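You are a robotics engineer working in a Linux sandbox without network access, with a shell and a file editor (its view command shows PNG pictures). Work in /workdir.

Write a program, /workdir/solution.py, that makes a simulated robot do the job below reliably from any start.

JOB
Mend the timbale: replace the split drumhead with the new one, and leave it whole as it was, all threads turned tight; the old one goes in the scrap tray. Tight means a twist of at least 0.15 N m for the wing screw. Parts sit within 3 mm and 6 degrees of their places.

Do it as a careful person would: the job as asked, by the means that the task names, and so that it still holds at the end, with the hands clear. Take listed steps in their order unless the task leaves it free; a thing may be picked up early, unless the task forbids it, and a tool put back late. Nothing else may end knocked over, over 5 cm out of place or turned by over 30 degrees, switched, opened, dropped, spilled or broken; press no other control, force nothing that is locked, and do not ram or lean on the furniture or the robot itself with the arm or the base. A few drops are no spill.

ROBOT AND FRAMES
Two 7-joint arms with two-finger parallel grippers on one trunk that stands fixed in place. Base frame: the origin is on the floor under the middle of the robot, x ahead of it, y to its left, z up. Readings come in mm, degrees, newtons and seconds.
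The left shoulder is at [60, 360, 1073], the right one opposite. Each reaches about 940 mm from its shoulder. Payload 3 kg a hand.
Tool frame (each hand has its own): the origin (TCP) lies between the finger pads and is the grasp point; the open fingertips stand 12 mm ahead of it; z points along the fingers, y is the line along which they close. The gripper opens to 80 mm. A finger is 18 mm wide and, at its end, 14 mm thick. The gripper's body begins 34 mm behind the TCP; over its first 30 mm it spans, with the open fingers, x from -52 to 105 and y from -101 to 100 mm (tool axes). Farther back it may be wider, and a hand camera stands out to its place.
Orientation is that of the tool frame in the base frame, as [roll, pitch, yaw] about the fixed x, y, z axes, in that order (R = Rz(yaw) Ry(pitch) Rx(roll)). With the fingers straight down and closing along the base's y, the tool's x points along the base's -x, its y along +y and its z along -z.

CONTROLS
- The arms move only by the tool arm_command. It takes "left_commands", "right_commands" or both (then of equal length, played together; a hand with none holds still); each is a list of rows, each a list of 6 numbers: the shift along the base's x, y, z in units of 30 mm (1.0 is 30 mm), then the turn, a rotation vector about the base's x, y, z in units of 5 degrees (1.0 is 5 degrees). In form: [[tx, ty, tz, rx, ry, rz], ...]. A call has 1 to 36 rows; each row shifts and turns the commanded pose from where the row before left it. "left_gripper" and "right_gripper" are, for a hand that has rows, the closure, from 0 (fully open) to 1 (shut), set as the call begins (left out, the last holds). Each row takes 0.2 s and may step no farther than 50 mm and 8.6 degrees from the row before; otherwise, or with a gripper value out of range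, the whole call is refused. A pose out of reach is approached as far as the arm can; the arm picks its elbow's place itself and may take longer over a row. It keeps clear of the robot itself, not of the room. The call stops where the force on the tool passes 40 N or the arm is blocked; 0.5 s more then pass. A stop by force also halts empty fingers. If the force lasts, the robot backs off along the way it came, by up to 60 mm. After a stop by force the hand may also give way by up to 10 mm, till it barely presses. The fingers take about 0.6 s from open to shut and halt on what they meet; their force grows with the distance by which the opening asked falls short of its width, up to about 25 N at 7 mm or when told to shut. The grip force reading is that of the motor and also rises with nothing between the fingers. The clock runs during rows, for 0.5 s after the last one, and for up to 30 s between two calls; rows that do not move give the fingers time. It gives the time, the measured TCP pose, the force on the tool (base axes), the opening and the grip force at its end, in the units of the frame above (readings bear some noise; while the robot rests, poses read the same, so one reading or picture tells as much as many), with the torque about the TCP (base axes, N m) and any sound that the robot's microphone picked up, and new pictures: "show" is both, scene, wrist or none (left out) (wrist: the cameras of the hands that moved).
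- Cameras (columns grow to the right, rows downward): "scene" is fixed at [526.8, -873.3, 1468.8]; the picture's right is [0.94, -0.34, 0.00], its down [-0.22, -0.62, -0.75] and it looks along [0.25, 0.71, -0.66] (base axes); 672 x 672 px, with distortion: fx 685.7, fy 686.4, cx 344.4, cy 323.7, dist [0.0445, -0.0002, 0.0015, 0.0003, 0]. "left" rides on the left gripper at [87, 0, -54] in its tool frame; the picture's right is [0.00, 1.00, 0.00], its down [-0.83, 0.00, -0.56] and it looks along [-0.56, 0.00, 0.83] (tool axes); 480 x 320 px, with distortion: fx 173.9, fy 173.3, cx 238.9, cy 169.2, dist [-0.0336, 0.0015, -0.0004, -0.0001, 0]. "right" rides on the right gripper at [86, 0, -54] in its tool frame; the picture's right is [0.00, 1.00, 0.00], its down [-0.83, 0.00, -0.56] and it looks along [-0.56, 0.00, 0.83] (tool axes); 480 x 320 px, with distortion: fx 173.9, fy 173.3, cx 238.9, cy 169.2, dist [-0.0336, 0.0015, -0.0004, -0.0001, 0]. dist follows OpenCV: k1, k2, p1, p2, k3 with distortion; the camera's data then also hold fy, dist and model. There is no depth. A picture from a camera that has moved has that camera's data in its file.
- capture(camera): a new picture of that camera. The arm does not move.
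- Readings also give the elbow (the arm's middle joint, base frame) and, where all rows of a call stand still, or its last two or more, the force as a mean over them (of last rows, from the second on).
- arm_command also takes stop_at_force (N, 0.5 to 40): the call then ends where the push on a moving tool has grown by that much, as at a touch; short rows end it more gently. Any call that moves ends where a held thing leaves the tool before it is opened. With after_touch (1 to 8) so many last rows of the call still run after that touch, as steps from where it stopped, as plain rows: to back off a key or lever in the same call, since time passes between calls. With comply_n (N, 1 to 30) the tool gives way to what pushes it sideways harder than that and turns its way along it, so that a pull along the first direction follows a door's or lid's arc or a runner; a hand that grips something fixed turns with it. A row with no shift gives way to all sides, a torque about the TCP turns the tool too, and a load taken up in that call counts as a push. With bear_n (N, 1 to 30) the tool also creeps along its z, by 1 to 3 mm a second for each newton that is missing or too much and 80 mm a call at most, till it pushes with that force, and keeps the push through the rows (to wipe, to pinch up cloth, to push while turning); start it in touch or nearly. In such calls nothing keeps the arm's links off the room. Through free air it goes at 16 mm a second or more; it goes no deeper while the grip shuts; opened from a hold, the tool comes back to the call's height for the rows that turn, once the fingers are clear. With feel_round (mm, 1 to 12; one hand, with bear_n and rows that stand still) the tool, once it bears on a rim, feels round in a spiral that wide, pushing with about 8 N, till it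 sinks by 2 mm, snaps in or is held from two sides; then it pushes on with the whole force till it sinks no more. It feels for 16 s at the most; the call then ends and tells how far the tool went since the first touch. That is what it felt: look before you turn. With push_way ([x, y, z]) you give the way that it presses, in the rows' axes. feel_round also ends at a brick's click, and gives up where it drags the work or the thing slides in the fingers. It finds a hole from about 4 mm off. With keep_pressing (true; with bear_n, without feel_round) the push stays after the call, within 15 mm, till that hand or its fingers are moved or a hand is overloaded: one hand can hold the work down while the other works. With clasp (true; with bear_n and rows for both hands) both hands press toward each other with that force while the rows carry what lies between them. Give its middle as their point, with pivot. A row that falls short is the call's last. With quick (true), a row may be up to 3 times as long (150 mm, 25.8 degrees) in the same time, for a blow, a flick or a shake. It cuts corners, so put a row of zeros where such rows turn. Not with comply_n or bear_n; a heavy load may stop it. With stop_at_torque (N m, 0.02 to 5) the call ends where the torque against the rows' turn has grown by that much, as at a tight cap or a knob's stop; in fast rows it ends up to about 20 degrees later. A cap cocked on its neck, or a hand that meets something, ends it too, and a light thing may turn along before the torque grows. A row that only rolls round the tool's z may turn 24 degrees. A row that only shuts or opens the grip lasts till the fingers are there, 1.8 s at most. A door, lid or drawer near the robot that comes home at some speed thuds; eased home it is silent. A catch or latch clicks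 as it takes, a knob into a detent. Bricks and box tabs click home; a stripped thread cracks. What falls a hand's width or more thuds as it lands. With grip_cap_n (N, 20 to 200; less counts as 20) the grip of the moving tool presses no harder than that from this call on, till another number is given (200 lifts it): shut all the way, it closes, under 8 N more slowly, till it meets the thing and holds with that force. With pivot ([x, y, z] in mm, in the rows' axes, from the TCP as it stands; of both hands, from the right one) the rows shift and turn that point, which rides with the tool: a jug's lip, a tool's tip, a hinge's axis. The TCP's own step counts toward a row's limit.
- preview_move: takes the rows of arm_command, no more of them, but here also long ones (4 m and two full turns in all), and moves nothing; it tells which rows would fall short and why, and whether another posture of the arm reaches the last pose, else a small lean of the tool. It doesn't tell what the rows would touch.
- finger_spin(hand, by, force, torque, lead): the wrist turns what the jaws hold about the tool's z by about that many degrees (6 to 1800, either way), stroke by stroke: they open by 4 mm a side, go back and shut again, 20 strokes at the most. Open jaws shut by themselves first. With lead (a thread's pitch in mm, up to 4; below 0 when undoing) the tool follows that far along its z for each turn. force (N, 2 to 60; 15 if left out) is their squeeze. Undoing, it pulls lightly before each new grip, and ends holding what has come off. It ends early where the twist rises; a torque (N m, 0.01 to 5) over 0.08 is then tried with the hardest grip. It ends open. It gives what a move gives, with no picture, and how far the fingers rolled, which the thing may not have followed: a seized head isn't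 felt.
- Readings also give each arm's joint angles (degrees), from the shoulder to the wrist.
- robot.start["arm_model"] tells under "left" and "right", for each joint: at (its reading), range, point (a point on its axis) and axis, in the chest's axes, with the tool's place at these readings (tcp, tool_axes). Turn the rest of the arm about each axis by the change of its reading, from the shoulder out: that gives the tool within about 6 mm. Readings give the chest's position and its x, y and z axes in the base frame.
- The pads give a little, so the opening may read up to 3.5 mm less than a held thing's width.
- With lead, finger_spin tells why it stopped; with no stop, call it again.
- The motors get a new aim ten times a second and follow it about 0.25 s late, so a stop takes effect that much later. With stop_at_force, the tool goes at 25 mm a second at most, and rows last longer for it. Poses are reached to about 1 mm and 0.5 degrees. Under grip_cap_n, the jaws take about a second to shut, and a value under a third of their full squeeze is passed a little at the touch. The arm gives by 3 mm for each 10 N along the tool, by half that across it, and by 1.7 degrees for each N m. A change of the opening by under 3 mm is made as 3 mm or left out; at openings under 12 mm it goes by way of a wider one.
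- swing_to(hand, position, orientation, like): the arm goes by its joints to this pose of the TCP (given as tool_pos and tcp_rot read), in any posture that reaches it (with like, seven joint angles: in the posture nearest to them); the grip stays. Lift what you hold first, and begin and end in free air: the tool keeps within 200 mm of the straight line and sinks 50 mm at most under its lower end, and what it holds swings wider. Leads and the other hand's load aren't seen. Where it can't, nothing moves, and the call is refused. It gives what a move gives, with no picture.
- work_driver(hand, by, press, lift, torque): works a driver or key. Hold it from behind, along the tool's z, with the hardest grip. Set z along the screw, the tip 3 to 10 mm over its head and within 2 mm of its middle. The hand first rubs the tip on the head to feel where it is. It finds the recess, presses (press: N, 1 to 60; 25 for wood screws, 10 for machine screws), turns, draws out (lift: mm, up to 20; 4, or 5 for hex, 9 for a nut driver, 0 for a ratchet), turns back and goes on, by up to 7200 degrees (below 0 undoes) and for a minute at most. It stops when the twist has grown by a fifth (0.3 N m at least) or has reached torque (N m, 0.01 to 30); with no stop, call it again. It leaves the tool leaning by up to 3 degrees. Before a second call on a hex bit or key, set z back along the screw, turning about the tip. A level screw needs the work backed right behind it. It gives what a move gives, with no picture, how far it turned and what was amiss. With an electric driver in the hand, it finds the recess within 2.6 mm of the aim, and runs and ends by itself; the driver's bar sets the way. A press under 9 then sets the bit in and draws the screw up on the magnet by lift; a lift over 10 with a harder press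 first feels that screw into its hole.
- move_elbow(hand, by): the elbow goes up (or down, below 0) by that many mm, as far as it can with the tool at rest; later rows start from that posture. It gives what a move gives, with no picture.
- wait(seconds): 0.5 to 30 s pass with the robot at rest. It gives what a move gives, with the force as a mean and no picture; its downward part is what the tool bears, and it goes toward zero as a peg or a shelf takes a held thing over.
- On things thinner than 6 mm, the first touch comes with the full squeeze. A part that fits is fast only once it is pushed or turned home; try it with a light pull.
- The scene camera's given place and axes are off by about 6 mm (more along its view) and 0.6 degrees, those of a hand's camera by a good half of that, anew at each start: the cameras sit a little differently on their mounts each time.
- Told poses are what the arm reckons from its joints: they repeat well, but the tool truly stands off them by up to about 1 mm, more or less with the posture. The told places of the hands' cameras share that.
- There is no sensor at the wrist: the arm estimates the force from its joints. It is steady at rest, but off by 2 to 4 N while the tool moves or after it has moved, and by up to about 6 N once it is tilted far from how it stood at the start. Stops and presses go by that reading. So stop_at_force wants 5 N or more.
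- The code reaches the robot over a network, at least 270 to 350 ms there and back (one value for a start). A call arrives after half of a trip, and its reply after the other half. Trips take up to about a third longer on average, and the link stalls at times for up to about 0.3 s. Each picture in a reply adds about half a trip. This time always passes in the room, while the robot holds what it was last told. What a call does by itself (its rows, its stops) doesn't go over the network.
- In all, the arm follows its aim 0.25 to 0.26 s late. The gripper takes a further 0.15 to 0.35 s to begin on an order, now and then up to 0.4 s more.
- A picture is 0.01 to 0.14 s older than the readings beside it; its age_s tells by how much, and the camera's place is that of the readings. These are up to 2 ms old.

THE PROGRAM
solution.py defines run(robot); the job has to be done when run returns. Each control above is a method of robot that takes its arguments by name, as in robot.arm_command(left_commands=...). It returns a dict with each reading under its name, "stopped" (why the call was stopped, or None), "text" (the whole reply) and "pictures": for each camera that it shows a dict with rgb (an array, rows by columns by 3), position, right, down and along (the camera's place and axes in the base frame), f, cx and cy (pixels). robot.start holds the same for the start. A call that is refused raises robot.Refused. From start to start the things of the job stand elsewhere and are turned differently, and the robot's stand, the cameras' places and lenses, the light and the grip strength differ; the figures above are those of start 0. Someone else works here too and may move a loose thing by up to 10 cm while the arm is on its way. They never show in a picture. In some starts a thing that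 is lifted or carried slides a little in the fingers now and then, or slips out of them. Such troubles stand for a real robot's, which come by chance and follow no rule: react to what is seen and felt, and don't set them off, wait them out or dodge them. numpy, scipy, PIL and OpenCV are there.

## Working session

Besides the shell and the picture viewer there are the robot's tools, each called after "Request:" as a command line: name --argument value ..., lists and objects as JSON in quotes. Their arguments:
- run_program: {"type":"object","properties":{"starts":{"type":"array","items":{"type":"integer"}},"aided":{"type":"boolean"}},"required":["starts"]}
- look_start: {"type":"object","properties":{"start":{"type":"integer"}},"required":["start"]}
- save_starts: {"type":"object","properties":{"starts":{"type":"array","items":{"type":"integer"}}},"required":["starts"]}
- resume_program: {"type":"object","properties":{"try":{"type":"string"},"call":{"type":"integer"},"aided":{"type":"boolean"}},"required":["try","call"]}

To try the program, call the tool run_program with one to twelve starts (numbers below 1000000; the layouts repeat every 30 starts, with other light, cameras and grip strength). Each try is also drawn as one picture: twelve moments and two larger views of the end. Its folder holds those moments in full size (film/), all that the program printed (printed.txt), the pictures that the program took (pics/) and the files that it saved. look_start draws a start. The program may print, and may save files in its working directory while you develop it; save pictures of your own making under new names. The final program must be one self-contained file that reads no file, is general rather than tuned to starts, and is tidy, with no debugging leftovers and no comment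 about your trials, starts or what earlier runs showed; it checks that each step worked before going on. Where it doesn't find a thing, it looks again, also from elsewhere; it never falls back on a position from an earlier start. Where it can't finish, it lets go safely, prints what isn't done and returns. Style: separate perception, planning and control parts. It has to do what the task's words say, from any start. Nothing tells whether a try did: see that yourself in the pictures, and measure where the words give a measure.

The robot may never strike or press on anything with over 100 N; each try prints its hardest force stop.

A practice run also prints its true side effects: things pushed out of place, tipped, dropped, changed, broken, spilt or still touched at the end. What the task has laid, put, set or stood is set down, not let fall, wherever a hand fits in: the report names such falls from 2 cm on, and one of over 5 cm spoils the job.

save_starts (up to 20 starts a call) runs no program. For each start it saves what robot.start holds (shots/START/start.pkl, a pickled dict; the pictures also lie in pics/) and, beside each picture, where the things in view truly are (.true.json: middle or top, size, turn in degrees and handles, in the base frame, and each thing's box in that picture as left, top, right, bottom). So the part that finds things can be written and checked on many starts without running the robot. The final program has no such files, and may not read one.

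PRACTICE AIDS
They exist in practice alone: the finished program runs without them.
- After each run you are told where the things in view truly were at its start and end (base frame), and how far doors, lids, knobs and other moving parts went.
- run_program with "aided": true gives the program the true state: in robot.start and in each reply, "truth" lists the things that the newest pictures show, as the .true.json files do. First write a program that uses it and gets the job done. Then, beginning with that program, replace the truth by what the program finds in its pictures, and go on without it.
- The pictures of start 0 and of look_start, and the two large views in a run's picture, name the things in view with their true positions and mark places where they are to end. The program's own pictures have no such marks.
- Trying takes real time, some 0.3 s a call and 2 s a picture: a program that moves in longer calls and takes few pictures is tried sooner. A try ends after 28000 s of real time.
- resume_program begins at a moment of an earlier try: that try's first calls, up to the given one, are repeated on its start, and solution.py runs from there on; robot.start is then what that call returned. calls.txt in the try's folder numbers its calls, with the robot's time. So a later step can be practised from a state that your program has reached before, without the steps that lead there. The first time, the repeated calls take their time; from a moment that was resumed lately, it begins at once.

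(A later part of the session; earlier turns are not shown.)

```bash
cd /workdir && wc -l src/* && cat src/00_head* src/05_parts* src/10_geometry* src/30_planning*
```

```text
   14 src/00_head.py
   43 src/05_parts.py
   92 src/10_geometry.py
   60 src/20_view.py
  144 src/22_fit.py
   47 src/24_camera.py
  227 src/26_find.py
  201 src/30_planning.py
  307 src/40_control.py
  216 src/50_job.py
 1351 total
"""Replace a timbale's split drumhead with a two-armed robot.

Lengths are in mm, angles in degrees, and poses in the robot's base frame unless stated otherwise.
The file has five parts: geometry, perception, planning, control, and the job itself.
"""
import contextlib
import itertools
import math

import cv2
import numpy as np
from scipy import ndimage, signal
from scipy.spatial.transform import Rotation


# The parts. A head's or hoop's frame lies in the middle of its foot, the shell's in the middle of its rim,
# a screw's halfway along it with x along the wing, and the tray's and rack's in the middle of their tops.
HEAD_RADIUS, RING_HEIGHT = 84.0, 7.0
FILM_RADIUS, FILM_HEIGHT = 77.3, 10.7
HOOP_PROFILE = [(87.2, 0.0), (87.6, 6.0), (84.2, 20.0)]     # radius, height
HOOP_WALL, HOOP_BORE, HOOP_HEIGHT = 81.0, 80.5, 21.0
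HOOP_FLAT = 9.0                                             # a flat of the wall lies this far round from mid-side
EAR_RADIUS, EAR_WIDTH, EAR_HEIGHT = 8.2, 14.8, 7.5
SHELL_RADIUS, SHELL_HEIGHT = 76.2, 90.0
LUG_RADIUS, LUG_MOUTH, LUG_DEPTH = 6.6, 3.7, 36.0
HEAD_DEPTH, HOOP_DEPTH = 9.0, 7.0                           # how far their feet sit under the shell's rim
SCREW_PLACES = 70.0 * np.array([(1, 1, 0), (-1, 1, 0), (-1, -1, 0), (1, -1, 0)])
WING_TOP, WING_MIDDLE = 37.5, 31.0
THREAD_DEPTH, THREAD_HALF_TURNS = 5.0, 13
WING_CORNERS = np.array([(end * x, face * y, z) for end in (-1, 1) for face in (-1, 1) for x, y, z in (
    (13.5, 1.75, 0.0), (13.5, 2.95, -1.2), (14.7, 1.75, -1.2), (14.7, 1.75, -10.5), (13.5, 2.95, -10.5),
    (4.5, 2.35, -16.5))]) + [0, 0, WING_TOP]
TRAY_WIDTH, TRAY_HEIGHT, TRAY_DEPTH = 200.0, 22.0, 18.0
RACK_HEIGHT, RACK_HOLES = 30.0, np.array([-75.0, -25.0, 25.0, 75.0])

# The gripper, in the tool's frame, with y counted from a pad's face.
FINGERTIP, WIDE_OPEN = 12.0, 80.0
FINGER_SECTION = [(-1, 13), (16, 13), (-1, -12), (50, -34), (20, -40)]
PAD_OUTLINE = np.array([(7.3, 2, 11.6), (7.3, 10, 11.6), (7.3, 10, -3), (-11.7, 10, -3), (-11.7, 2, -3)])


# The arms; places are given for the left one.
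SHOULDER = np.array([60.0, 360.0, 1073.0])
ARM_REACH, WRIST_ABOVE, WRIST_BEHIND = 711.0, 207.0, 88.0   # shoulder to wrist; from an upright tool to the wrist
ROLL_MIDDLE, ROLL_RANGE = -45.0, 152.0                      # the last joint goes this far to either side
SIDEWAYS_POSTURE = [-13, 58, 20, 85, 68, 60, -40]
HOME = np.array([450.0, 420.0, 1050.0])
LOOKOUTS = np.array([(560, 270, 1080), (620, 280, 945), (700, 430, 990), (680, 190, 1010)], float)
ROUND_VIEW, CLOSE_VIEWS = (0, -88, -175), ((60, -40, -135), (20, -90, -175), (60, 0, -60, -120))
BENCH_LEVEL, TRAVEL_HEIGHT = 820.0, 1020.0

# The work.
CROSSWISE, UNDO, DRIVE = (0, 2, 1, 3), 1, -1
GRIP_OVER_HOOP = 38.6                                       # round a wing, the fingertips just clear the hoop
HELD_DEPTH = 3.5                                            # a pinched head's edge behind the fingertips
FARTHEST_MOVE = 108.0                                       # how far a thing is looked for round its last place
TIGHT_TWIST = 0.22                                          # N m, with a margin over the 0.15 asked for

# ======================================================================================== geometry

UP = np.array([0.0, 0.0, 1.0])


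def turn(vector):
    """Rotation matrix of a rotation vector given in degrees."""
    return Rotation.from_rotvec(np.radians(vector)).as_matrix()


def turn_vector(matrix):
    return np.degrees(Rotation.from_matrix(matrix).as_rotvec())


def orthonormal(matrix):
    u, _, v = np.linalg.svd(np.array(matrix, float))
    return u @ v


def heading(angle):
    """Level unit vector at an angle from the x axis."""
    return np.array([math.cos(math.radians(angle)), math.sin(math.radians(angle)), 0.0])


def bearing(vector):
    return math.degrees(math.atan2(vector[1], vector[0]))


def wrap(angle, period=360.0, middle=0.0):
    """The angle's equivalent within half a period of the middle."""
    return (angle - middle + period / 2) % period - period / 2 + middle


def gap(a, b):
    """Level distance between two points."""
    return math.hypot(a[0] - b[0], a[1] - b[1])


def at_height(point, z):
    return np.array([point[0], point[1], z], float)


def unit(vectors):
    return vectors / np.maximum(np.linalg.norm(vectors, axis=-1, keepdims=True), 1e-9)


class Pose:
    """A rigid frame: its origin p and its axes, the columns of R."""

    def __init__(self, p, R=np.eye(3)):
        self.p, self.R = np.array(p, float), np.array(R, float)

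    @classmethod
    def level(cls, p, yaw=0.0):
        return cls(p, turn(yaw * UP))

    @classmethod
    def mean(cls, poses):
        return cls(np.mean([pose.p for pose in poses], 0), orthonormal(np.mean([pose.R for pose in poses], 0)))

    def __matmul__(self, other):
        return Pose(self.out(other.p), self.R @ other.R)

    def __add__(self, shift):
        return Pose(self.p + shift, self.R)

    def __sub__(self, shift):
        return Pose(self.p - shift, self.R)

    def inverse(self):
        return Pose(-self.p @ self.R, self.R.T)

    def out(self, points):
        """Points of this frame in the outer frame."""
        return np.asarray(points) @ self.R.T + self.p

    def into(self, points):
        return (np.asarray(points) - self.p) @ self.R

    def nudged(self, step):
        """Shifted by step[:3] and turned by step[3:], both along its own axes."""
        return self @ Pose(step[:3], turn(step[3:]))

    @property
    def yaw(self):
        return bearing(self.R[:, 0])

    @property
    def tilt(self):
        return math.degrees(math.acos(min(1.0, abs(self.R[2, 2]))))



# ======================================================================================== planning
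# `side` is 1 for the left arm and -1 for the right one; a course is the level direction the fingers point in.

FINGERS_DOWN = np.diag([-1.0, 1.0, -1.0])


def shoulder(side):
    return SHOULDER * [1, side, 1]


def azimuth(side, point):
    return bearing(point - shoulder(side))


def overreach(side, pose):
    """By how much the arm is too short for a tool pose; 0 within its reach."""
    x, y, z = pose.into(shoulder(side))
    return max(0.0, math.hypot(math.hypot(x, y) - WRIST_BEHIND, z + WRIST_ABOVE) - ARM_REACH)


def upright(side, point, yaw):
    """Tool pose with the fingers down, leaning outward no more than the arm needs to reach the point."""
    hinge = np.cross(heading(azimuth(side, point)), UP)
    poses = (Pose(point, turn(lean * hinge) @ turn(yaw * UP) @ FINGERS_DOWN) for lean in np.arange(0, 36, 0.5))
    return min(poses, key=lambda pose: overreach(side, pose))


def sideways(side, course, tilt):
    """Tool axes with one finger over the other, tilted down along a course, the camera toward the robot."""
    along = turn(tilt * heading(course + 90)) @ heading(course)
    across = -side * heading(course + 90)
    return np.c_[across, np.cross(along, across), along]


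def posture(side, pose):
    """Joint angles near which the arm takes this pose comfortably."""
    if pose.tilt > 45:
        return SIDEWAYS_POSTURE
    return [-side * azimuth(side, pose.p), 25, 0, 105, 0, 50, wrist_roll(side, pose.p, pose.yaw + 180)]


def wrist_roll(side, point, yaw):
    """The last joint's angle of an upright hand at this yaw."""
    return wrap(side * (yaw - azimuth(side, point)), 360, ROLL_MIDDLE)


def middle_yaw(side, point):
    """The yaw at which an upright hand over the point has its wrist in the middle of its range."""
    return azimuth(side, point) + side * ROLL_MIDDLE


def split_turn(start, goal, roll_near):
    """The turn between two tool poses, as a tipping of the tool's z and a roll about it near roll_near."""
    axis = np.cross(start.R[:, 2], goal.R[:, 2])
    tipping = unit(axis) * math.degrees(math.atan2(np.linalg.norm(axis), start.R[:, 2] @ goal.R[:, 2]))
    return tipping, wrap(bearing((turn(tipping) @ start.R).T @ goal.R[:, 0]), 360, roll_near)


def straight_path(start, shift, tipping, roll, count):
    """The poses that make this move from a pose in equal steps."""
    return [Pose(start.p + share * shift, turn(share * tipping) @ start.R @ turn(share * roll * UP))
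            for share in np.arange(1, count + 1) / count]


def rows_through(poses):
    """The rows of arm_command that lead from each pose to the next."""
    return [np.r_[(after.p - before.p) / 30, turn_vector(after.R @ before.R.T) / 5].tolist()
            for before, after in zip(poses, poses[1:])]


def wing_grasp(side, wing, hoop, yaw):
    """Tool pose round a wing that stands at this point."""
    pose = upright(side, at_height(wing, hoop.p[2] + GRIP_OVER_HOOP), yaw)
    return pose + 0.4 * pose.tilt * UP


def shell_under(hoop, board):
    return Pose.level(at_height(hoop.p, board + SHELL_HEIGHT), hoop.yaw)


def lug_mouth(shell, ear, misses):
    """Where to stand a screw: on the lug under its ear, and after some misses a little beside it, by turns."""
    mouth = min(shell.out(SCREW_PLACES - LUG_DEPTH * UP), key=lambda point: gap(point, ear))
    return mouth + (1.3 * heading(137 * misses) if misses > 2 else 0)


def leaning(x, y, z, course, tilt, lift):
    """The frame of a screw that leans toward a course about the point x, y, z, and is drawn out by `lift`."""
    return Pose([x, y, z], turn(course * UP) @ turn([0, tilt, 0])) @ Pose(lift * UP)


def beside_lug(screw, mouth):
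    """The leaning pose of a screw that has missed its lug's mouth; None if it stands in it."""
    if screw.tilt > 1:
        return screw
    wing = screw.out(WING_MIDDLE * UP)
    return leaning(*wing, bearing(wing - mouth), 8, -WING_MIDDLE) if gap(wing, mouth) > 3 else None


def righting_stages(screw, course, tipped, swung, mouth):
    """A leaning screw's way onto its lug, as arguments for `leaning`; the nearer to upright, the higher it is drawn."""
    rest = screw.tilt - max(tipped, 0)
    ways = [(course, screw.tilt), (course, rest), (course + swung, rest), (course + swung, min(rest, 20))]
    return np.array([(*screw.p, course, screw.tilt, 0)]
                    + [(*screw.p, way, tilt, np.interp(tilt, [20, 40], [12, 2])) for way, tilt in ways]
                    + [(*mouth + WING_TOP * UP, course + swung, 0, lift) for lift in (12, 0)])


def righting(side, screw, hoop, mouth):
    """Tool poses that pinch a leaning screw by its wing, draw it up, and stand it on its lug's mouth.

    The hand begins tipped toward the screw's lean and tips back with the screw. Where the arm could not follow,
    it first swings the screw round in its ear, though not against the hoop's wall.
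    """
    roll = wrist_roll(side, screw.p, bearing(screw.R[:, 2]) + 180) - ROLL_MIDDLE
    usable = np.clip(roll, -ROLL_RANGE, ROLL_RANGE)
    course, inward = bearing(screw.R[:, 2]) + side * (usable - roll), bearing(hoop.p - screw.p)
    room = min(55, abs(wrap(course - inward)))
    swings = [swung for swung in [0, *side * (span(ROLL_RANGE, 8) - usable)]
              if np.abs(wrap(np.linspace(course, course + swung) - inward)).min() >= room]
    fallen = leaning(*screw.p, course, screw.tilt, 0)
    plans = []
    for tipped, swung in itertools.product((min(12, screw.tilt), 6, 0, -4, -8), swings):
        place = at_height(fallen.out((WING_MIDDLE - 3) * UP), hoop.p[2] + GRIP_OVER_HOOP + abs(tipped) / 8)
        grip = fallen.inverse() @ leaning(*place, course, tipped, 0) @ Pose([0, 0, 0], np.diag([1, -1, -1]))
        stages = righting_stages(screw, course, tipped, swung, mouth)
        short = max(overreach(side, leaning(*stage) @ grip) for stage in stages)
        plans.append((10 * short + abs(swung) - 4 * tipped, stages, grip))
    _, stages, grip = min(plans, key=lambda plan: plan[0])
    return [leaning(*stage) @ grip for first, last in zip(stages, stages[1:])
            for stage in np.linspace(first, last, 1 + math.ceil(np.max(np.abs(last - first) / [2, 2, 2, 6, 3, 2])))]


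def hoop_grasp(side, droop=0.0):
    """Tool pose, in the hoop's frame, that pinches a flat of its wall; a carried hoop droops from the pinch."""
    out = heading(side * (90 - HOOP_FLAT))
    axes = turn(droop * np.cross(UP, out)) @ turn(-side * HOOP_FLAT * UP) @ FINGERS_DOWN
    return Pose(HOOP_WALL * out + (HOOP_HEIGHT + 2.5) * UP, axes)


def parking_place(rack):
    """Where the hoop rests on the rack, with its screws hanging down on both sides."""
    return rack @ Pose([6.0, 0.0, 0.0])


def on_pad(side, edge, course, tilt, depth, opening=WIDE_OPEN):
    """Tool pose in which a head's lower edge lies on the lower pad, `depth` behind the fingertip."""
    axes = sideways(side, course, tilt)
    return Pose(edge + axes @ [0, -side * opening / 2, depth - FINGERTIP], axes)


def near_edge(head, course):
    """The point of a head's lower edge that a hand on this course meets first."""
    return head.out(-HEAD_RADIUS * unit(heading(course) @ head.R * [1, 1, 0]))


def scoop(side, head, course, board):
    """Tool poses that bring the lower finger before a head's edge, under it, up to it, and raise it.

    The hand tilts steeply where it would otherwise touch the board, and flattens as the edge comes up.
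    """
    edge, way = near_edge(head, course), heading(course)
    tilt = np.interp(edge[2] - board, [30, 60], [33, 15])
    depth, lift, draw = (np.interp(tilt, [15, 33], ends) for ends in ([4.5, 8.6], [10, 17], [0, 3]))
    under = on_pad(side, edge - 2.5 * UP, course, tilt, depth)
    return (under - 22 * way, under, on_pad(side, edge + 3 * UP, course, tilt, depth),
            on_pad(side, edge + lift * UP - draw * way, course, min(tilt, 18), depth))


def laying_down(side, tray):
    """Openings and tool poses that stand a head's far edge in the tray and let its near edge down on the pad."""
    course = tray.yaw - side * 45
    way = heading(course)
    stages = []
    for opening, slope, tilt, push in ((RING_HEIGHT, 30, 30, 0), (25, 26, 30, 2), (50, 22, 30, 4),
                                       (WIDE_OPEN, 17, 30, 6), (WIDE_OPEN, 8, 36, 7)):
        far_edge = tray.p - TRAY_DEPTH * UP + (HEAD_RADIUS - 7 + push) * way
        edge = far_edge + 2 * HEAD_RADIUS * (math.sin(math.radians(slope)) * UP - math.cos(math.radians(slope)) * way)
        stages.append((opening, on_pad(side, edge, course, tilt, HELD_DEPTH, opening)))
    return stages


def hooking(side, shell, course):
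    """Tool poses that hook a tilted head's far side over the shell's rim and draw it back against it."""
    tilt, way = 14, heading(course)
    along, normal = (turn(tilt * heading(course + 90)) @ np.c_[way, UP]).T
    film = shell.p + 9 * way + (72 * math.tan(math.radians(tilt)) - 4) * UP
    hooked = on_pad(side, film - HEAD_RADIUS * along - HEAD_DEPTH * normal, course, tilt, HELD_DEPTH, RING_HEIGHT)
    return hooked, hooked - 7.5 * way


def sits_on(part, shell, depth):
    """Whether a head or the hoop sits level, in the middle of the shell, with its foot `depth` under the rim."""
    return part.tilt < 1.7 and gap(part.p, shell.p) < 3.5 and abs(shell.p[2] - part.p[2] - depth) < 2.7


def lies_in(head, tray):
    offset = tray.into(head.p)
    return head.tilt < 4 and offset[2] < 6 - TRAY_DEPTH and np.abs(offset[:2]).max() < TRAY_WIDTH / 2 - HEAD_RADIUS + 8
```

```bash
cd /workdir && cat src/40_control*
```

```text
# ========================================================================================= control

class Trouble(Exception):
    """Something did not go as planned."""


class Hand:
    """One arm with its gripper and its camera."""

    def __init__(self, robot, name):
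        self.robot, self.name, self.side = robot, name, 1 if name == "left" else -1
        self.camera, self.readings = HandCamera(), dict(robot.start)
        self.asked_opening, self.trail = WIDE_OPEN, []
        self._view(robot.start)

    @property
    def pose(self):
        axes = Rotation.from_euler("xyz", self._reading("tcp_rot"), degrees=True).as_matrix()
        return Pose(self._reading("tool_pos"), axes)

    @property
    def opening(self):
        return self._reading("opening")

    def look(self):
        return self._view(self._note(self.robot.capture(camera=self.name)))

    def survey(self, point, height, yaws):
        """Views of a point from this far above it, with the camera on different sides."""
        views = []
        for yaw in yaws:
            self.move(upright(self.side, point + height * UP, self.side * yaw), opening=WIDE_OPEN)
            views.append(self.look())
        return views

    def jaws(self, opening, squeeze=200):
        self._play([self.pose] * 2, opening, grip_cap_n=squeeze)

    def move(self, goal, step=40.0, turn_step=8.0, opening=None):
        """Go straight to a pose, by at most `step` mm and `turn_step` degrees a row."""
        self.trail.clear()
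        self._go(goal, step, turn_step, opening)

    def advance(self, goal, step=40.0, turn_step=8.0, opening=None, **options):
        """Like move, but remember the way for back_out."""
        self.trail.append((self.pose, self.asked_opening if opening is None else opening))
        self._go(goal, step, turn_step, opening, **options)

    def follow(self, path):
        """Go through closely spaced poses, as far as nothing resists."""
        self.trail.clear()
        self._play([self.pose] + path, None, stop_at_force=14)

    def back_out(self):
        """Retrace the latest advances, which puts a held thing back where it was; let go and rise clear."""
        trail, self.trail = self.trail, []
        for pose, opening in reversed(trail):
            if opening != self.asked_opening:
                self.jaws(opening)
            with contextlib.suppress(Trouble):
                self._go(pose, step=np.clip(np.linalg.norm(pose.p - self.pose.p) / 10, 4, 15), turn_step=4)
        if self.asked_opening < 20:
            self.jaws(36)
        self.rise()

    def rise(self):
        pose = self.pose
        if pose.p[2] < TRAVEL_HEIGHT - 20:
            top = at_height(pose.p, TRAVEL_HEIGHT)
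            self.move(Pose(top, pose.R) if pose.tilt > 45 else upright(self.side, top, pose.yaw + 180), step=30)

    def swing(self, goal):
        """Go to a pose high over the work by the joints, into a comfortable posture."""
        self.trail.clear()
        self.rise()
        angles = Rotation.from_matrix(goal.R).as_euler("xyz", degrees=True)
        self._note(self.robot.swing_to(hand=self.name, position=goal.p.tolist(), orientation=angles.tolist(),
                                       like=[float(angle) for angle in posture(self.side, goal)]))
        self._check_arrival(goal)

    def go_home(self):
        home = upright(self.side, HOME * [1, self.side, 1], 0)
        if gap(self.pose.p, home.p) > 20:
            self.swing(home)

    def roll(self, goal, opening=None, pause=1, step=23.0, **options):
        """Set the jaws, steady the tool on the goal's axis for `pause` rows, then roll about it to the goal.

        Returns whether the roll was stopped early.
        """
        start = self.pose
        tipping, roll = self._turn_to(goal)
        count = max(1, math.ceil(abs(roll) / step))
        path = [start] + (straight_path(start, goal.p - start.p, tipping, 0.0, pause) if pause else [])
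        path += straight_path(path[-1], np.zeros(3), np.zeros(3), roll, count)
        return self._play(path, opening, **options)

    def load(self):
        """The upward pull and the clockwise twist that the hand exerts at rest, each with an unknown offset."""
        self._note(self.robot.wait(seconds=0.5))
        return -self._reading("wrist_force")[2], self._reading("torque")[2]

    def _go(self, goal, step, turn_step, opening=None, **options):
        start = self.pose
        tipping, roll = self._turn_to(goal)
        shift = goal.p - start.p
        count = math.ceil(max(1, np.linalg.norm(shift) / step, math.hypot(np.linalg.norm(tipping), roll) / turn_step))
        self._play([start] + straight_path(start, shift, tipping, roll, count), opening, **options)
        self._check_arrival(goal)

    def _turn_to(self, goal):
        """The tipping and the roll that lead to the goal and keep the wrist within its range."""
        sweep = azimuth(self.side, goal.p) - azimuth(self.side, self.pose.p)
        return split_turn(self.pose, goal, self.side * (self._reading("joint angles")[6] - ROLL_MIDDLE) - sweep)

    def _check_arrival(self, goal):
        if self.readings.get("stopped"):
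            raise Trouble(f"the {self.name} hand met something in its way")
        if np.linalg.norm(goal.p - self.pose.p) > 10:
            raise Trouble(f"the {self.name} hand cannot reach its goal")

    def _play(self, path, opening, **options):
        rows = rows_through(path)
        if opening is not None:
            self.asked_opening = opening
            options[f"{self.name}_gripper"] = 1 - opening / WIDE_OPEN
        for first in range(0, len(rows), 36):
            reply = self._note(self.robot.arm_command(**{f"{self.name}_commands": rows[first:first + 36]}, **options))
            if reply["stopped"]:
                return True
        return False

    def _note(self, reply):
        self.readings.update(reply)
        return reply

    def _reading(self, key):
        return self.readings[f"{self.name}_{key}"]

    def _view(self, reply):
        return self.camera.view(reply["pictures"][self.name], self.pose, self.opening)


class WingTurner:
    """Turns one wing screw by half turns of the wrist; between them the jaws open and pass back round the wing.

    Quick half turns are made with the jaws as a loose slot, so that they do not push the drum about.
    """

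    CLEAR, SLOT = 36.0, 9.0

    def __init__(self, hand, wing, yaw, hoop, direction):
        """Put the open jaws round the wing, which stands at this point and yaw."""
        self.hand, self.wing, self.hoop, self.direction = hand, wing, hoop, direction
        middle = middle_yaw(hand.side, wing)
        self.yaw, self.end = wrap(yaw, 180, middle - 60 * direction), middle + 90 * direction
        hand.move(self._grasp() + 36 * UP, opening=self.CLEAR)
        hand.advance(self._grasp(), step=6, stop_at_force=15)

    def break_loose(self):
        """Turn the first 60 degrees slowly in a firm grip."""
        self._grip()
        self._roll(self.yaw + 60 * self.direction, step=6)

    def spin(self, half_turns):
        """Turn to the end of the wrist's stroke, and on by so many half turns."""
        if abs(self.end - self.yaw) > 10:
            self._roll(self.end, opening=self.SLOT, pause=4)
        for _ in range(half_turns):
            self._go_back()
            self._roll(self.end, opening=self.SLOT, pause=4)

    def is_free(self):
        """Whether the screw follows a light pull."""
        self._grip()
        slack = self.hand.load()[0]
        self.hand.advance(self._grasp() + 4.5 * UP, step=1.5)
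        pull = self.hand.load()[0] - slack
        self.hand.move(self._grasp(), step=1.5)
        return pull < 5.2

    def tighten(self, limit):
        """Turn slowly in a light grip until the screw is tight; returns the angle it took, or None past the limit."""
        turned, slack = 0.0, self._grip(squeeze=20)
        while turned < limit:
            if abs(self.end - self.yaw) < 10:
                self._go_back()
                slack = self._grip(squeeze=20)
            before = self.yaw
            stopped = self._roll(max(self.end, self.yaw - 30), pause=0, step=6, stop_at_torque=0.3)
            turned += max(before - self.yaw, 2)
            if stopped or self.hand.opening > slack + 1:
                twist = self.hand.load()[1]
                self.hand.jaws(self.CLEAR)
                if twist - self.hand.load()[1] > TIGHT_TWIST:
                    return turned
                slack = min(slack + 0.4, self._grip(squeeze=20))
        return None

    def leave(self):
        self.hand.jaws(self.CLEAR)
        self.hand.move(self.hand.pose + 40 * UP, step=14)

    def _grasp(self):
        return wing_grasp(self.hand.side, self.wing, self.hoop, self.yaw)

    def _grip(self, squeeze=200):
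        self.hand.jaws(0, squeeze)
        if not 4 < self.hand.opening < 12:
            raise Trouble("the fingers do not hold a wing screw")
        return self.hand.opening

    def _go_back(self):
        self._roll(self.yaw - 180 * self.direction, opening=self.CLEAR, pause=3)

    def _roll(self, yaw, **options):
        self.yaw = yaw
        stopped = self.hand.roll(self._grasp(), **options)
        if stopped:
            self.yaw += split_turn(self.hand.pose, self._grasp(), 0)[1]
            if "stop_at_torque" not in options:
                raise Trouble("a wing screw does not turn")
        return stopped


def stand_screw_up(hand, screw, hoop, mouth):
    path = righting(hand.side, screw, hoop, mouth)
    hand.move(path[0] + 45 * UP, opening=56)
    hand.advance(path[0], step=6, stop_at_force=15)
    hand.jaws(0)
    if not 4 < hand.opening < 32:
        raise Trouble("the fingers do not hold a leaning screw")
    hand.follow(path)
    hand.jaws(40)
    hand.rise()


def carry(hand, goal, what, step=20.0):
    """Advance with a pinched thing, and make sure that it is still there."""
    hand.advance(goal, step, turn_step=4)
    if hand.opening < 1:
        hand.trail.clear()
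        raise Trouble(f"{what} slipped out of the fingers")


def move_hoop(hand, hoop, place):
    """Pinch the hoop's wall, lift it with its screws hanging in it, and set it down in another place."""
    pinch, goal = hoop @ hoop_grasp(hand.side), place @ hoop_grasp(hand.side, droop=1.3)
    height = max(pinch.p[2], goal.p[2]) + 85
    hand.move(pinch + 60 * UP, opening=24)
    hand.advance(pinch + 20 * UP, step=14)
    hand.advance(pinch, step=5, stop_at_force=15)
    hand.jaws(0)
    if not 1 < hand.opening < 5:
        raise Trouble("the fingers do not hold the hoop")
    hand.advance(pinch + 25 * UP, step=4, stop_at_force=14)
    carry(hand, Pose(at_height(pinch.p, height), pinch.R), "the hoop", step=14)
    carry(hand, Pose(at_height(goal.p, height), goal.R), "the hoop")
    carry(hand, goal + 22 * UP, "the hoop", step=14)
    hand.advance(goal, step=2)
    hand.jaws(24)
    hand.move(goal + 60 * UP, step=12)


def pick_head(hand, head, course, board):
    """Raise a head's edge on the lower finger and pinch it by its ring alone, then lift it."""
    ready = scoop(hand.side, head, course, board)[0]
    hand.swing(Pose(at_height(ready.p - 20 * heading(course), TRAVEL_HEIGHT), ready.R))
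    hand.advance(ready + 40 * UP - 20 * heading(course), step=25, opening=WIDE_OPEN)
    hand.advance(ready, step=12)
    seen = locate_head([hand.look()], head, reach=15)
    if seen is None or gap(seen.p, head.p) > 8:
        raise Trouble("a drumhead is no longer where it was")
    for pose in scoop(hand.side, seen, course, board)[1:]:
        hand.advance(pose, step=4, turn_step=3)
    hand.jaws(0)
    if not 4.5 < hand.opening < 7.4:
        raise Trouble("the fingers do not hold a drumhead by its ring")
    carry(hand, hand.pose + 4 * heading(course) + 30 * UP, "a drumhead", step=6)
    carry(hand, Pose(at_height(hand.pose.p, board + 205), sideways(hand.side, course, 15)), "a drumhead", step=15)


def bring_head(hand, goal):
    """Carry the pinched head over to a pose and down to it."""
    carry(hand, Pose(at_height(goal.p, max(hand.pose.p[2], goal.p[2] + 60)), goal.R), "a drumhead")
    carry(hand, goal + 18 * UP, "a drumhead", step=14)
    hand.advance(goal, step=4)


def lay_head_in_tray(hand, tray):
    (_, standing), *stages = laying_down(hand.side, tray)
    bring_head(hand, standing)
    for opening, pose in stages:
        hand.jaws(opening)
        hand.move(pose, step=5, turn_step=2)
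    hand.move(pose - 22 * pose.R[:, 2], step=6)


def seat_head(hand, shell, course):
    hooked, drawn = hooking(hand.side, shell, course)
    bring_head(hand, hooked)
    hand.advance(drawn, step=2)
    hand.jaws(WIDE_OPEN)
    hand.move(drawn - 16 * heading(course) - 2 * UP, step=5)
    hand.move(drawn - 30 * heading(course) + 60 * UP, step=12)
```

```bash
cd /workdir && cat src/50_job*
```

```text
# ========================================================================================= the job

class Thing:
    """A thing on the bench: how to find it from afar, how to measure it from close by, and its last known pose."""

    def __init__(self, name, find, locate, height, yaws=(0,)):
        self.name, self.find, self.locate, self.height, self.yaws = name, find, locate, height, yaws
        self.pose = None


class Repair:
    """The steps of the job. Each one checks its result, and can be begun again after trouble."""

    def __init__(self, robot):
        self.hands = [Hand(robot, "left"), Hand(robot, "right")]
        self.board = None
        self.hoop = Thing("the hoop", lambda views: find_hoop(views, BENCH_LEVEL), locate_hoop, 112, ROUND_VIEW)
        self.shell = Thing("the shell", lambda views: find_shell(views, self.board), locate_shell, 105, ROUND_VIEW)
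        self.old_head = Thing("the split head", lambda views: find_head(views, BENCH_LEVEL, True), locate_head, 125)
        self.new_head = Thing("the new head", lambda views: find_head(views, BENCH_LEVEL, False), locate_head, 125)
        self.tray = Thing("the scrap tray", lambda views: find_tray(views, self.board), locate_tray, 190)
        self.rack = Thing("the rack", lambda views: find_rack(views, self.board), locate_rack, 130)
        self.to_undo, self.to_start = list(CROSSWISE), list(CROSSWISE)
        self.misses = [0] * len(SCREW_PLACES)

    def steps(self):
        return [("find the drum and the parts", self.find_things),
                ("undo the screws", self.undo_screws),
                ("take off the hoop", self.park_hoop),
                ("put the split head in the scrap tray", self.scrap_old_head),
                ("put the new head on the shell", self.seat_new_head),
                ("put the hoop back on", self.refit_hoop),
                ("start the screws in their threads", self.start_screws),
                ("turn the screws tight", self.tighten_screws)]

    # ---- looking

    def hand_for(self, point):
        """The hand nearest to a point, after the other one has made room."""
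        hand, other = sorted(self.hands, key=lambda hand: gap(shoulder(hand.side), point))
        other.go_home()
        return hand

    def search(self, *things):
        """Look round from one lookout after another until each of the things has been found."""
        for thing in things:
            thing.pose = None
        for lookout in LOOKOUTS:
            views = []
            for hand in self.hands:
                hand.go_home()
                views += hand.survey(lookout * [1, hand.side, 1], 0, [0])
            for thing in things:
                thing.pose = thing.pose or thing.find(views)
            if all(thing.pose for thing in things):
                return
        raise Trouble(" and ".join(thing.name for thing in things if not thing.pose) + " cannot be seen")

    def measure(self, thing, hand=None):
        """A thing's pose from right above it; if it is not near its last known place, it is searched for."""
        for _ in range(4):
            if thing.pose is None:
                self.search(thing)
            known = thing.pose
            viewer = self.hand_for(shoulder(hand.side) if hand else known.p)
            if viewer.pose.tilt > 45:
                viewer.go_home()
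            thing.pose = thing.locate(viewer.survey(known.p, thing.height, thing.yaws), known)
            if thing.pose and np.linalg.norm(thing.pose.p - known.p) < 20:
                return thing.pose
        raise Trouble(f"{thing.name} cannot be made out")

    def ear(self, index):
        return self.hoop.pose.out(SCREW_PLACES[index] + EAR_HEIGHT * UP)

    def look_at_screw(self, index, hand, most_tilt):
        """A screw's pose from close by; if it is not seen as expected, the hoop is measured anew."""
        for yaws in CLOSE_VIEWS:
            screw = locate_screw(hand.survey(self.ear(index), 74, yaws), self.ear(index))
            if screw and screw.tilt < most_tilt:
                return screw
            self.measure(self.hoop, hand)
        raise Trouble("a wing screw cannot be made out")

    def take_wing(self, index, direction):
        """Put the nearer hand round the wing of an upright screw."""
        hand = self.hand_for(self.ear(index))
        screw = self.look_at_screw(index, hand, most_tilt=1)
        return WingTurner(hand, screw.out(WING_MIDDLE * UP), screw.yaw, self.hoop.pose, direction)

    # ---- the steps

    def find_things(self):
        self.search(self.hoop)
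        self.board = self.measure(self.hoop).p[2] + HOOP_DEPTH - SHELL_HEIGHT
        self.search(self.new_head, self.tray, self.rack)

    def undo_screws(self):
        while self.to_undo:
            turner = self.take_wing(self.to_undo[0], UNDO)
            turner.break_loose()
            for half_turns in (THREAD_HALF_TURNS, 2, 4, 8):
                turner.spin(half_turns)
                if turner.is_free():
                    break
            else:
                raise Trouble("a screw does not come out of its thread")
            self.to_undo.pop(0)
            turner.leave()

    def park_hoop(self):
        hand = self.hand_for(self.rack.pose.p)
        place = parking_place(self.measure(self.rack, hand))
        hoop = self.measure(self.hoop, hand)
        self.shell.pose = self.shell.pose or shell_under(hoop, self.board)
        self.old_head.pose = self.shell.pose - HEAD_DEPTH * UP
        move_hoop(hand, hoop, place)
        self.hoop.pose = place
        if gap(self.measure(self.hoop, hand).p, place.p) > 20:
            raise Trouble("the hoop is not on the rack")

    def scrap_old_head(self):
        hand = self.hand_for(self.tray.pose.p)
        tray = self.measure(self.tray, hand)
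        pick_head(hand, self.measure(self.old_head, hand), -hand.side * 88, self.board)
        lay_head_in_tray(hand, tray)
        self.old_head.pose = Pose(tray.p - TRAY_DEPTH * UP)
        if not lies_in(self.measure(self.old_head, hand), tray):
            raise Trouble("the split head does not lie in the tray")

    def seat_new_head(self):
        hand = self.hand_for(self.rack.pose.p)
        shell = self.measure(self.shell, hand)
        pick_head(hand, self.measure(self.new_head, hand), self.rack.pose.yaw - hand.side * 79, self.board)
        seat_head(hand, shell, self.rack.pose.yaw - hand.side * 110)
        self.new_head.pose = shell - HEAD_DEPTH * UP
        if not sits_on(self.measure(self.new_head, hand), self.measure(self.shell, hand), HEAD_DEPTH):
            raise Trouble("the new head does not sit level on the shell")

    def refit_hoop(self):
        hand = self.hand_for(self.rack.pose.p)
        place = self.measure(self.shell, hand) - HOOP_DEPTH * UP
        move_hoop(hand, self.measure(self.hoop, hand), place)
        self.hoop.pose = place
        if not sits_on(self.measure(self.hoop, hand), self.shell.pose, HOOP_DEPTH):
            raise Trouble("the hoop does not sit level on the head")

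    def start_screws(self):
        """A screw that has missed its lug is helped into it, and then waits for its next turn."""
        while self.to_start:
            index = self.to_start[0]
            if self.misses[index] > 12:
                raise Trouble("a screw does not take its thread")
            self.start_screw(index)
            if index in self.to_start:
                self.misses[index] += 1
                self.to_start.append(self.to_start.pop(0))

    def start_screw(self, index):
        hand = self.hand_for(self.ear(index))
        hoop = self.measure(self.hoop, hand)
        self.shell.pose = shell_under(hoop, self.board)
        mouth = lug_mouth(self.measure(self.shell, hand), self.ear(index), self.misses[index])
        screw = self.look_at_screw(index, hand, most_tilt=60)
        astray = beside_lug(screw, mouth)
        if astray:
            stand_screw_up(hand, astray, hoop, mouth)
            return
        turner = WingTurner(hand, screw.out(WING_MIDDLE * UP), screw.yaw, hoop, DRIVE)
        turner.spin(2)
        if not turner.is_free():
            self.to_start.remove(index)
            turner.spin(THREAD_HALF_TURNS - 7)
        turner.leave()

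    def tighten_screws(self):
        """Go round crosswise, a turn at a time, until every screw is found tight already."""
        for _ in range(10):
            angles = []
            for index in CROSSWISE:
                turner = self.take_wing(index, DRIVE)
                angles.append(turner.tighten(limit=450))
                turner.leave()
            if all(angle is not None and angle < 35 for angle in angles):
                return
        raise Trouble("not all of the screws get tight")


def insist(robot, hands, step, tries=4):
    """Do a step; after trouble, back out and begin it again."""
    for remaining in reversed(range(tries)):
        try:
            return step()
        except (Trouble, robot.Refused):
            for hand in hands:
                hand.back_out()
            if not remaining:
                raise


def run(robot):
    repair = Repair(robot)
    steps = repair.steps()
    for number, (_, step) in enumerate(steps):
        try:
            insist(robot, repair.hands, step)
        except (Trouble, robot.Refused) as trouble:
            print(f"Stopped because {trouble}. Not done: " + "; ".join(name for name, _ in steps[number:]) + ".")
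            break
    else:
        print("The timbale is mended.")
    for hand in repair.hands:
        with contextlib.suppress(Trouble, robot.Refused):
            hand.go_home()
```

```bash
cd /workdir && cat src/20_view* src/22_fit* src/24_camera*
```

```text
# ====================================================================================== perception

class View:
    """One picture of a hand camera, with the camera's pose and the pixels its own hand hides."""

    def __init__(self, picture, camera, tool, opening):
        self.camera, self.tool, self.opening = camera, tool, opening
        self.focal = np.array([picture["f"], picture.get("fy", picture["f"])], float)
        self.centre = np.array([picture["cx"], picture["cy"]], float)
        self.lens = np.array(picture.get("dist", np.zeros(5)), float)
        rgb = np.asarray(picture["rgb"], np.float32)[..., :3] / 255
        self.lab = cv2.GaussianBlur(cv2.cvtColor(rgb, cv2.COLOR_RGB2Lab), (0, 0), 0.6)
        self.clear = self._clear_pixels()

    def project(self, points):
        local = self.camera.into(points)
        depth = np.maximum(local[..., 2], 1e-3)
        x, y = np.clip(local[..., 0] / depth, -2.5, 2.5), np.clip(local[..., 1] / depth, -2.5, 2.5)
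        k1, k2, p1, p2, k3 = self.lens
        r2 = x * x + y * y
        radial = 1 + r2 * (k1 + r2 * (k2 + r2 * k3))
        u = x * radial + 2 * p1 * x * y + p2 * (r2 + 2 * x * x)
        v = y * radial + 2 * p2 * x * y + p1 * (r2 + 2 * y * y)
        return np.stack([u, v], -1) * self.focal + self.centre

    def top_view(self, level, middle, reach, step):
        """The picture redrawn on a level plane: the plane's points, their colours, and which of them show."""
        offsets = np.stack(np.meshgrid(span(reach[0], step), span(reach[1], step), [0.0], indexing="ij"), -1)
        points = at_height(middle, level) + offsets[:, :, 0]
        pixels = self.project(points)
        return points, self.sample(pixels), self.shows(pixels)

    def darkness(self, points):
        """How black each point looks (0 to 1); a hidden point counts as half."""
        pixels = self.project(points)
        bright = np.percentile(self.lab[..., 0], 75)
        return np.where(self.shows(pixels), np.clip(3.0 - 5.0 * self.sample(pixels)[..., 0] / bright, 0, 1), 0.5)

    def sample(self, pixels):
        """Lab colours at these pixels."""
        return self._look_up(self.lab, pixels, cv2.INTER_CUBIC, cv2.BORDER_REPLICATE)

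    def shows(self, pixels):
        return self._look_up(self.clear, pixels, cv2.INTER_NEAREST, cv2.BORDER_CONSTANT)[..., 0] > 0

    @staticmethod
    def _look_up(image, pixels, interpolation, border):
        grid = np.asarray(pixels, np.float32)
        flat = grid.reshape(-1, grid.shape[-2], 2)
        return cv2.remap(image, flat, None, interpolation, borderMode=border).reshape(*grid.shape[:-1], -1)

    def _clear_pixels(self):
        clear = np.zeros(self.lab.shape[:2], np.uint8)
        clear[2:int(0.9 * len(clear)), 2:-2] = 1
        for side in (-1, 1):
            corners = [(x, side * (self.opening / 2 + y), z) for x in (-11, 11) for y, z in FINGER_SECTION]
            cv2.fillConvexPoly(clear, cv2.convexHull(self.project(self.tool.out(corners)).astype(np.int32)), 0)
        return clear


class Edges:
    """Points on a part's edges, in its own frame, with the edges' directions.

    Where `dark` is set, the edge runs anticlockwise, as the camera sees it, round the darker side.
    """

    def __init__(self, points, directions, dark):
        self.points, self.directions = np.reshape(points, (-1, 3)), np.reshape(directions, (-1, 3))
        self.dark = np.broadcast_to(dark, len(self.points))

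    def __add__(self, other):
        return Edges(np.vstack([self.points, other.points]), np.vstack([self.directions, other.directions]),
                     np.r_[self.dark, other.dark])

    def where(self, keep):
        return Edges(self.points[keep], self.directions[keep], self.dark[keep])

    @classmethod
    def line(cls, start, end, spacing, dark=False):
        run = np.subtract(end, start, dtype=float)
        count = max(1, int(np.linalg.norm(run) / spacing))
        return cls(start + np.outer((np.arange(count) + 0.5) / count, run), np.tile(run, (count, 1)), dark)

    @classmethod
    def loop(cls, corners, spacing, dark=False):
        runs = np.roll(corners, -1, 0) - corners
        lengths = np.linalg.norm(runs, axis=1)
        ends = np.cumsum(lengths)
        marks = np.arange(spacing / 2, ends[-1], spacing)
        side = np.searchsorted(ends, marks)
        share = 1 - (ends[side] - marks) / lengths[side]
        return cls(corners[side] + share[:, None] * runs[side], runs[side], dark)

    @classmethod
    def silhouette(cls, corners, eye, spacing, dark=False):
        """The outline of the corners' convex hull as seen from the eye."""
        ahead = unit(corners.mean(0) - eye)
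        across = unit(np.cross(ahead, np.eye(3)[np.argmin(np.abs(ahead))]))
        rays = corners - eye
        flat = rays @ np.c_[across, np.cross(across, ahead)] / np.maximum(rays @ ahead, 1e-3)[:, None]
        return cls.loop(corners[cv2.convexHull(flat.astype(np.float32), returnPoints=False)[:, 0]], spacing, dark)


def circle(radius, z, count=72):
    """Corners of a level circle, anticlockwise from above."""
    angles = np.arange(count) * 2 * np.pi / count
    return np.c_[radius * np.cos(angles), radius * np.sin(angles), np.full(count, z)]


def edge_normals(view, points, directions, pose):
    """The edge points' pixels, and the unit normals there, pointing away from the darker side."""
    pixels = view.project(pose.out(points))
    along = unit(view.project(pose.out(points + 0.1 * unit(directions))) - pixels)
    return pixels, along[..., ::-1] * [-1, 1]


def contrast_of(step, dark):
    """The strength of steps in Lab colour; across a dark edge only a rise in lightness counts."""
    return np.where(dark, 0.4 * np.maximum(step[..., 0], 0), np.linalg.norm(step * [1.0, 1.5, 1.5], axis=-1))


def distinctness(contrast):
    return contrast ** 2 / (contrast ** 2 + 5.0 ** 2)


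def match_edges(view, edges, pose, reach, masked):
    """Look for each model edge in the picture, about `reach` pixels to either side of where it should be.

    Returns the points in view, their normals in the picture, how far along these the edge lies,
    and how distinct it is (0 to 1).
    """
    pixels, normals = edge_normals(view, edges.points, edges.directions, pose)
    if masked:
        keep = view.shows(pixels)
        edges, pixels, normals = edges.where(keep), pixels[keep], normals[keep]
    if not len(pixels):
        return edges.points, normals, np.zeros(0), np.zeros(0)
    steps = span(2.5 * reach + 2, 0.5)
    probes = pixels[:, None] + steps[:, None] * normals[:, None]
    along = normals[:, None, ::-1] * [1, -1]
    profile = sum(view.sample(probes + side * along) for side in (-0.8, 0.0, 0.8)) / 3
    contrast = contrast_of(profile[:, 2:] - profile[:, :-2], edges.dark[:, None])
    before, middle, after = contrast[:, :-2], contrast[:, 1:-1], contrast[:, 2:]
    place = steps[2:-2] + 0.25 * (before - after) / np.minimum(before - 2 * middle + after, -1e-6)
    distinct = np.where((middle >= before) & (middle > after), distinctness(middle), 0)
    best = np.arange(len(pixels)), np.argmax(distinct * np.exp(-0.5 * (steps[2:-2] / reach) ** 2), axis=1)
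    return edges.points, normals, np.where(distinct[best] > 0, place[best], 0), distinct[best]


def fit_outline(views, outline, guess, spread, reach=3.0, masked=True):
    """Move a part from a guessed pose until its outline lies on the edges in the pictures.

    outline(eye) gives the Edges seen from a point of the part's frame. spread says how far the guess may be
    off along and about the part's axes. Returns the pose and the share of the outline that was found.
    """
    spread = np.maximum(spread, 1e-3)
    step, support = np.zeros(6), 0.0
    for width in np.r_[np.repeat(np.geomspace(reach, 1.0, 4), 3), 1.0, 1.0]:
        pose = guess.nudged(step)
        nudged = [guess.nudged(step + 0.01 * axis) for axis in np.eye(6)]
        normal_matrix, pull, found = np.diag(spread ** -2.0), -step / spread ** 2, []
        for view in views:
            edges = outline(pose.into(view.camera.p))
            points, normals, offset, distinct = match_edges(view, edges, pose, width, masked)
            pixels = view.project(pose.out(points))
            slopes = np.array([np.sum((view.project(n.out(points)) - pixels) * normals, 1) / 0.01 for n in nudged])
            weight = distinct / (1 + (offset / (0.7 * width)) ** 2) ** 2 / width
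            normal_matrix = normal_matrix + (slopes * weight) @ slopes.T
            pull = pull + (slopes * weight) @ offset
            found.append(distinct * np.exp(-0.5 * offset ** 2))
        step = step + np.linalg.solve(normal_matrix, pull)
        found = np.concatenate(found)
        support = found.sum() / max(len(found), 12)
    return guess.nudged(step), support


def support_of(fit):
    return fit[1]


def span(reach, step):
    return np.arange(-(reach // step), reach // step + 1) * step


def trial_points(points, xs, ys, zs, yaws):
    """Every combination of these shifts and turns as a step for Pose.nudged, and the points moved by each."""
    steps = np.array(list(itertools.product(xs, ys, zs, [0], [0], yaws)), float)
    return steps, np.einsum("kij,nj->kni", turn(steps[:, 3:]), points) + steps[:, None, :3]


def search_outline(views, outline, guess, xs, ys, zs=(0,), yaws=(0,)):
    """The best of these shifts and turns of a guessed pose, as a start for fit_outline."""
    score = 0.0
    for view in views:
        edges = outline(guess.into(view.camera.p))
        steps, points = trial_points(edges.points, xs, ys, zs, yaws)
        directions = trial_points(edges.directions, [0], [0], [0], yaws)[1]
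        directions = np.tile(directions, (len(steps) // len(yaws), 1, 1))
        pixels, normals = edge_normals(view, points, directions, guess)
        contrast = contrast_of(view.sample(pixels + normals) - view.sample(pixels - normals), edges.dark)
        score = score + np.where(view.shows(pixels), distinctness(contrast / 3), 0.2).sum(1)
    return guess.nudged(steps[np.argmax(score)])


def pad_edges(opening):
    """The edges of the two black finger pads that stand out clearly, in the tool's frame."""
    lines = []
    for side in (-1, 1):
        corners = (PAD_OUTLINE + [0, opening / 2, 0]) * [1, side, 1]
        for start, end in zip(corners, corners[1:]):
            start, end = (start, end)[::-side]
            lines.append(Edges.line(start + 0.15 * (end - start), end + 0.15 * (start - end), 1.0, dark=True))
    return sum(lines[1:], lines[0])


def camera_mount(view):
    """The camera's true pose on its hand, from where the finger pads show; None if they are not clear."""
    eye = view.tool.into(view.camera.p)
    edges = pad_edges(view.opening)
    edges.points = edges.points - eye
    told = view.tool @ Pose(eye)
    normals = edge_normals(view, edges.points, edges.directions, told)[1]
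    steps, points = trial_points(edges.points, span(12, 1), span(8, 1), span(12, 1), [0])
    pixels = view.project(told.out(points))
    outside, inside = view.sample(pixels + 1.5 * normals)[..., 0], view.sample(pixels - 1.5 * normals)[..., 0]
    score = np.clip(outside - inside, -5, 20) - 0.3 * np.maximum(inside - 25, 0)
    guess = told.nudged(steps[np.argmax(score.mean(1))])
    pose, support = fit_outline([view], lambda _: edges, guess, [3, 3, 3, 0.1, 0.1, 0.1], reach=2, masked=False)
    return Pose(eye) @ pose.inverse() @ view.camera if support > 0.35 else None


class HandCamera:
    """Turns a hand camera's pictures into views, and learns from the first few how it sits on its mount."""

    def __init__(self):
        self.told_mounts, self.seen_mounts = [], []

    def view(self, picture, tool, opening):
        told = Pose(picture["position"], orthonormal(np.transpose([picture[k] for k in ("right", "down", "along")])))
        self.told_mounts.append(tool.inverse() @ told)
        tool = told @ Pose.mean(self.told_mounts).inverse()
        if len(self.seen_mounts) < 5 and opening > 75:
            mount = camera_mount(View(picture, told, tool, opening))
            if mount is not None:
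                self.seen_mounts.append(mount)
        if not self.seen_mounts:
            return View(picture, told, tool, opening)
        middle = np.median([mount.p for mount in self.seen_mounts], 0)
        return View(picture, tool @ Pose(middle, Pose.mean(self.told_mounts).R), tool, opening)
```

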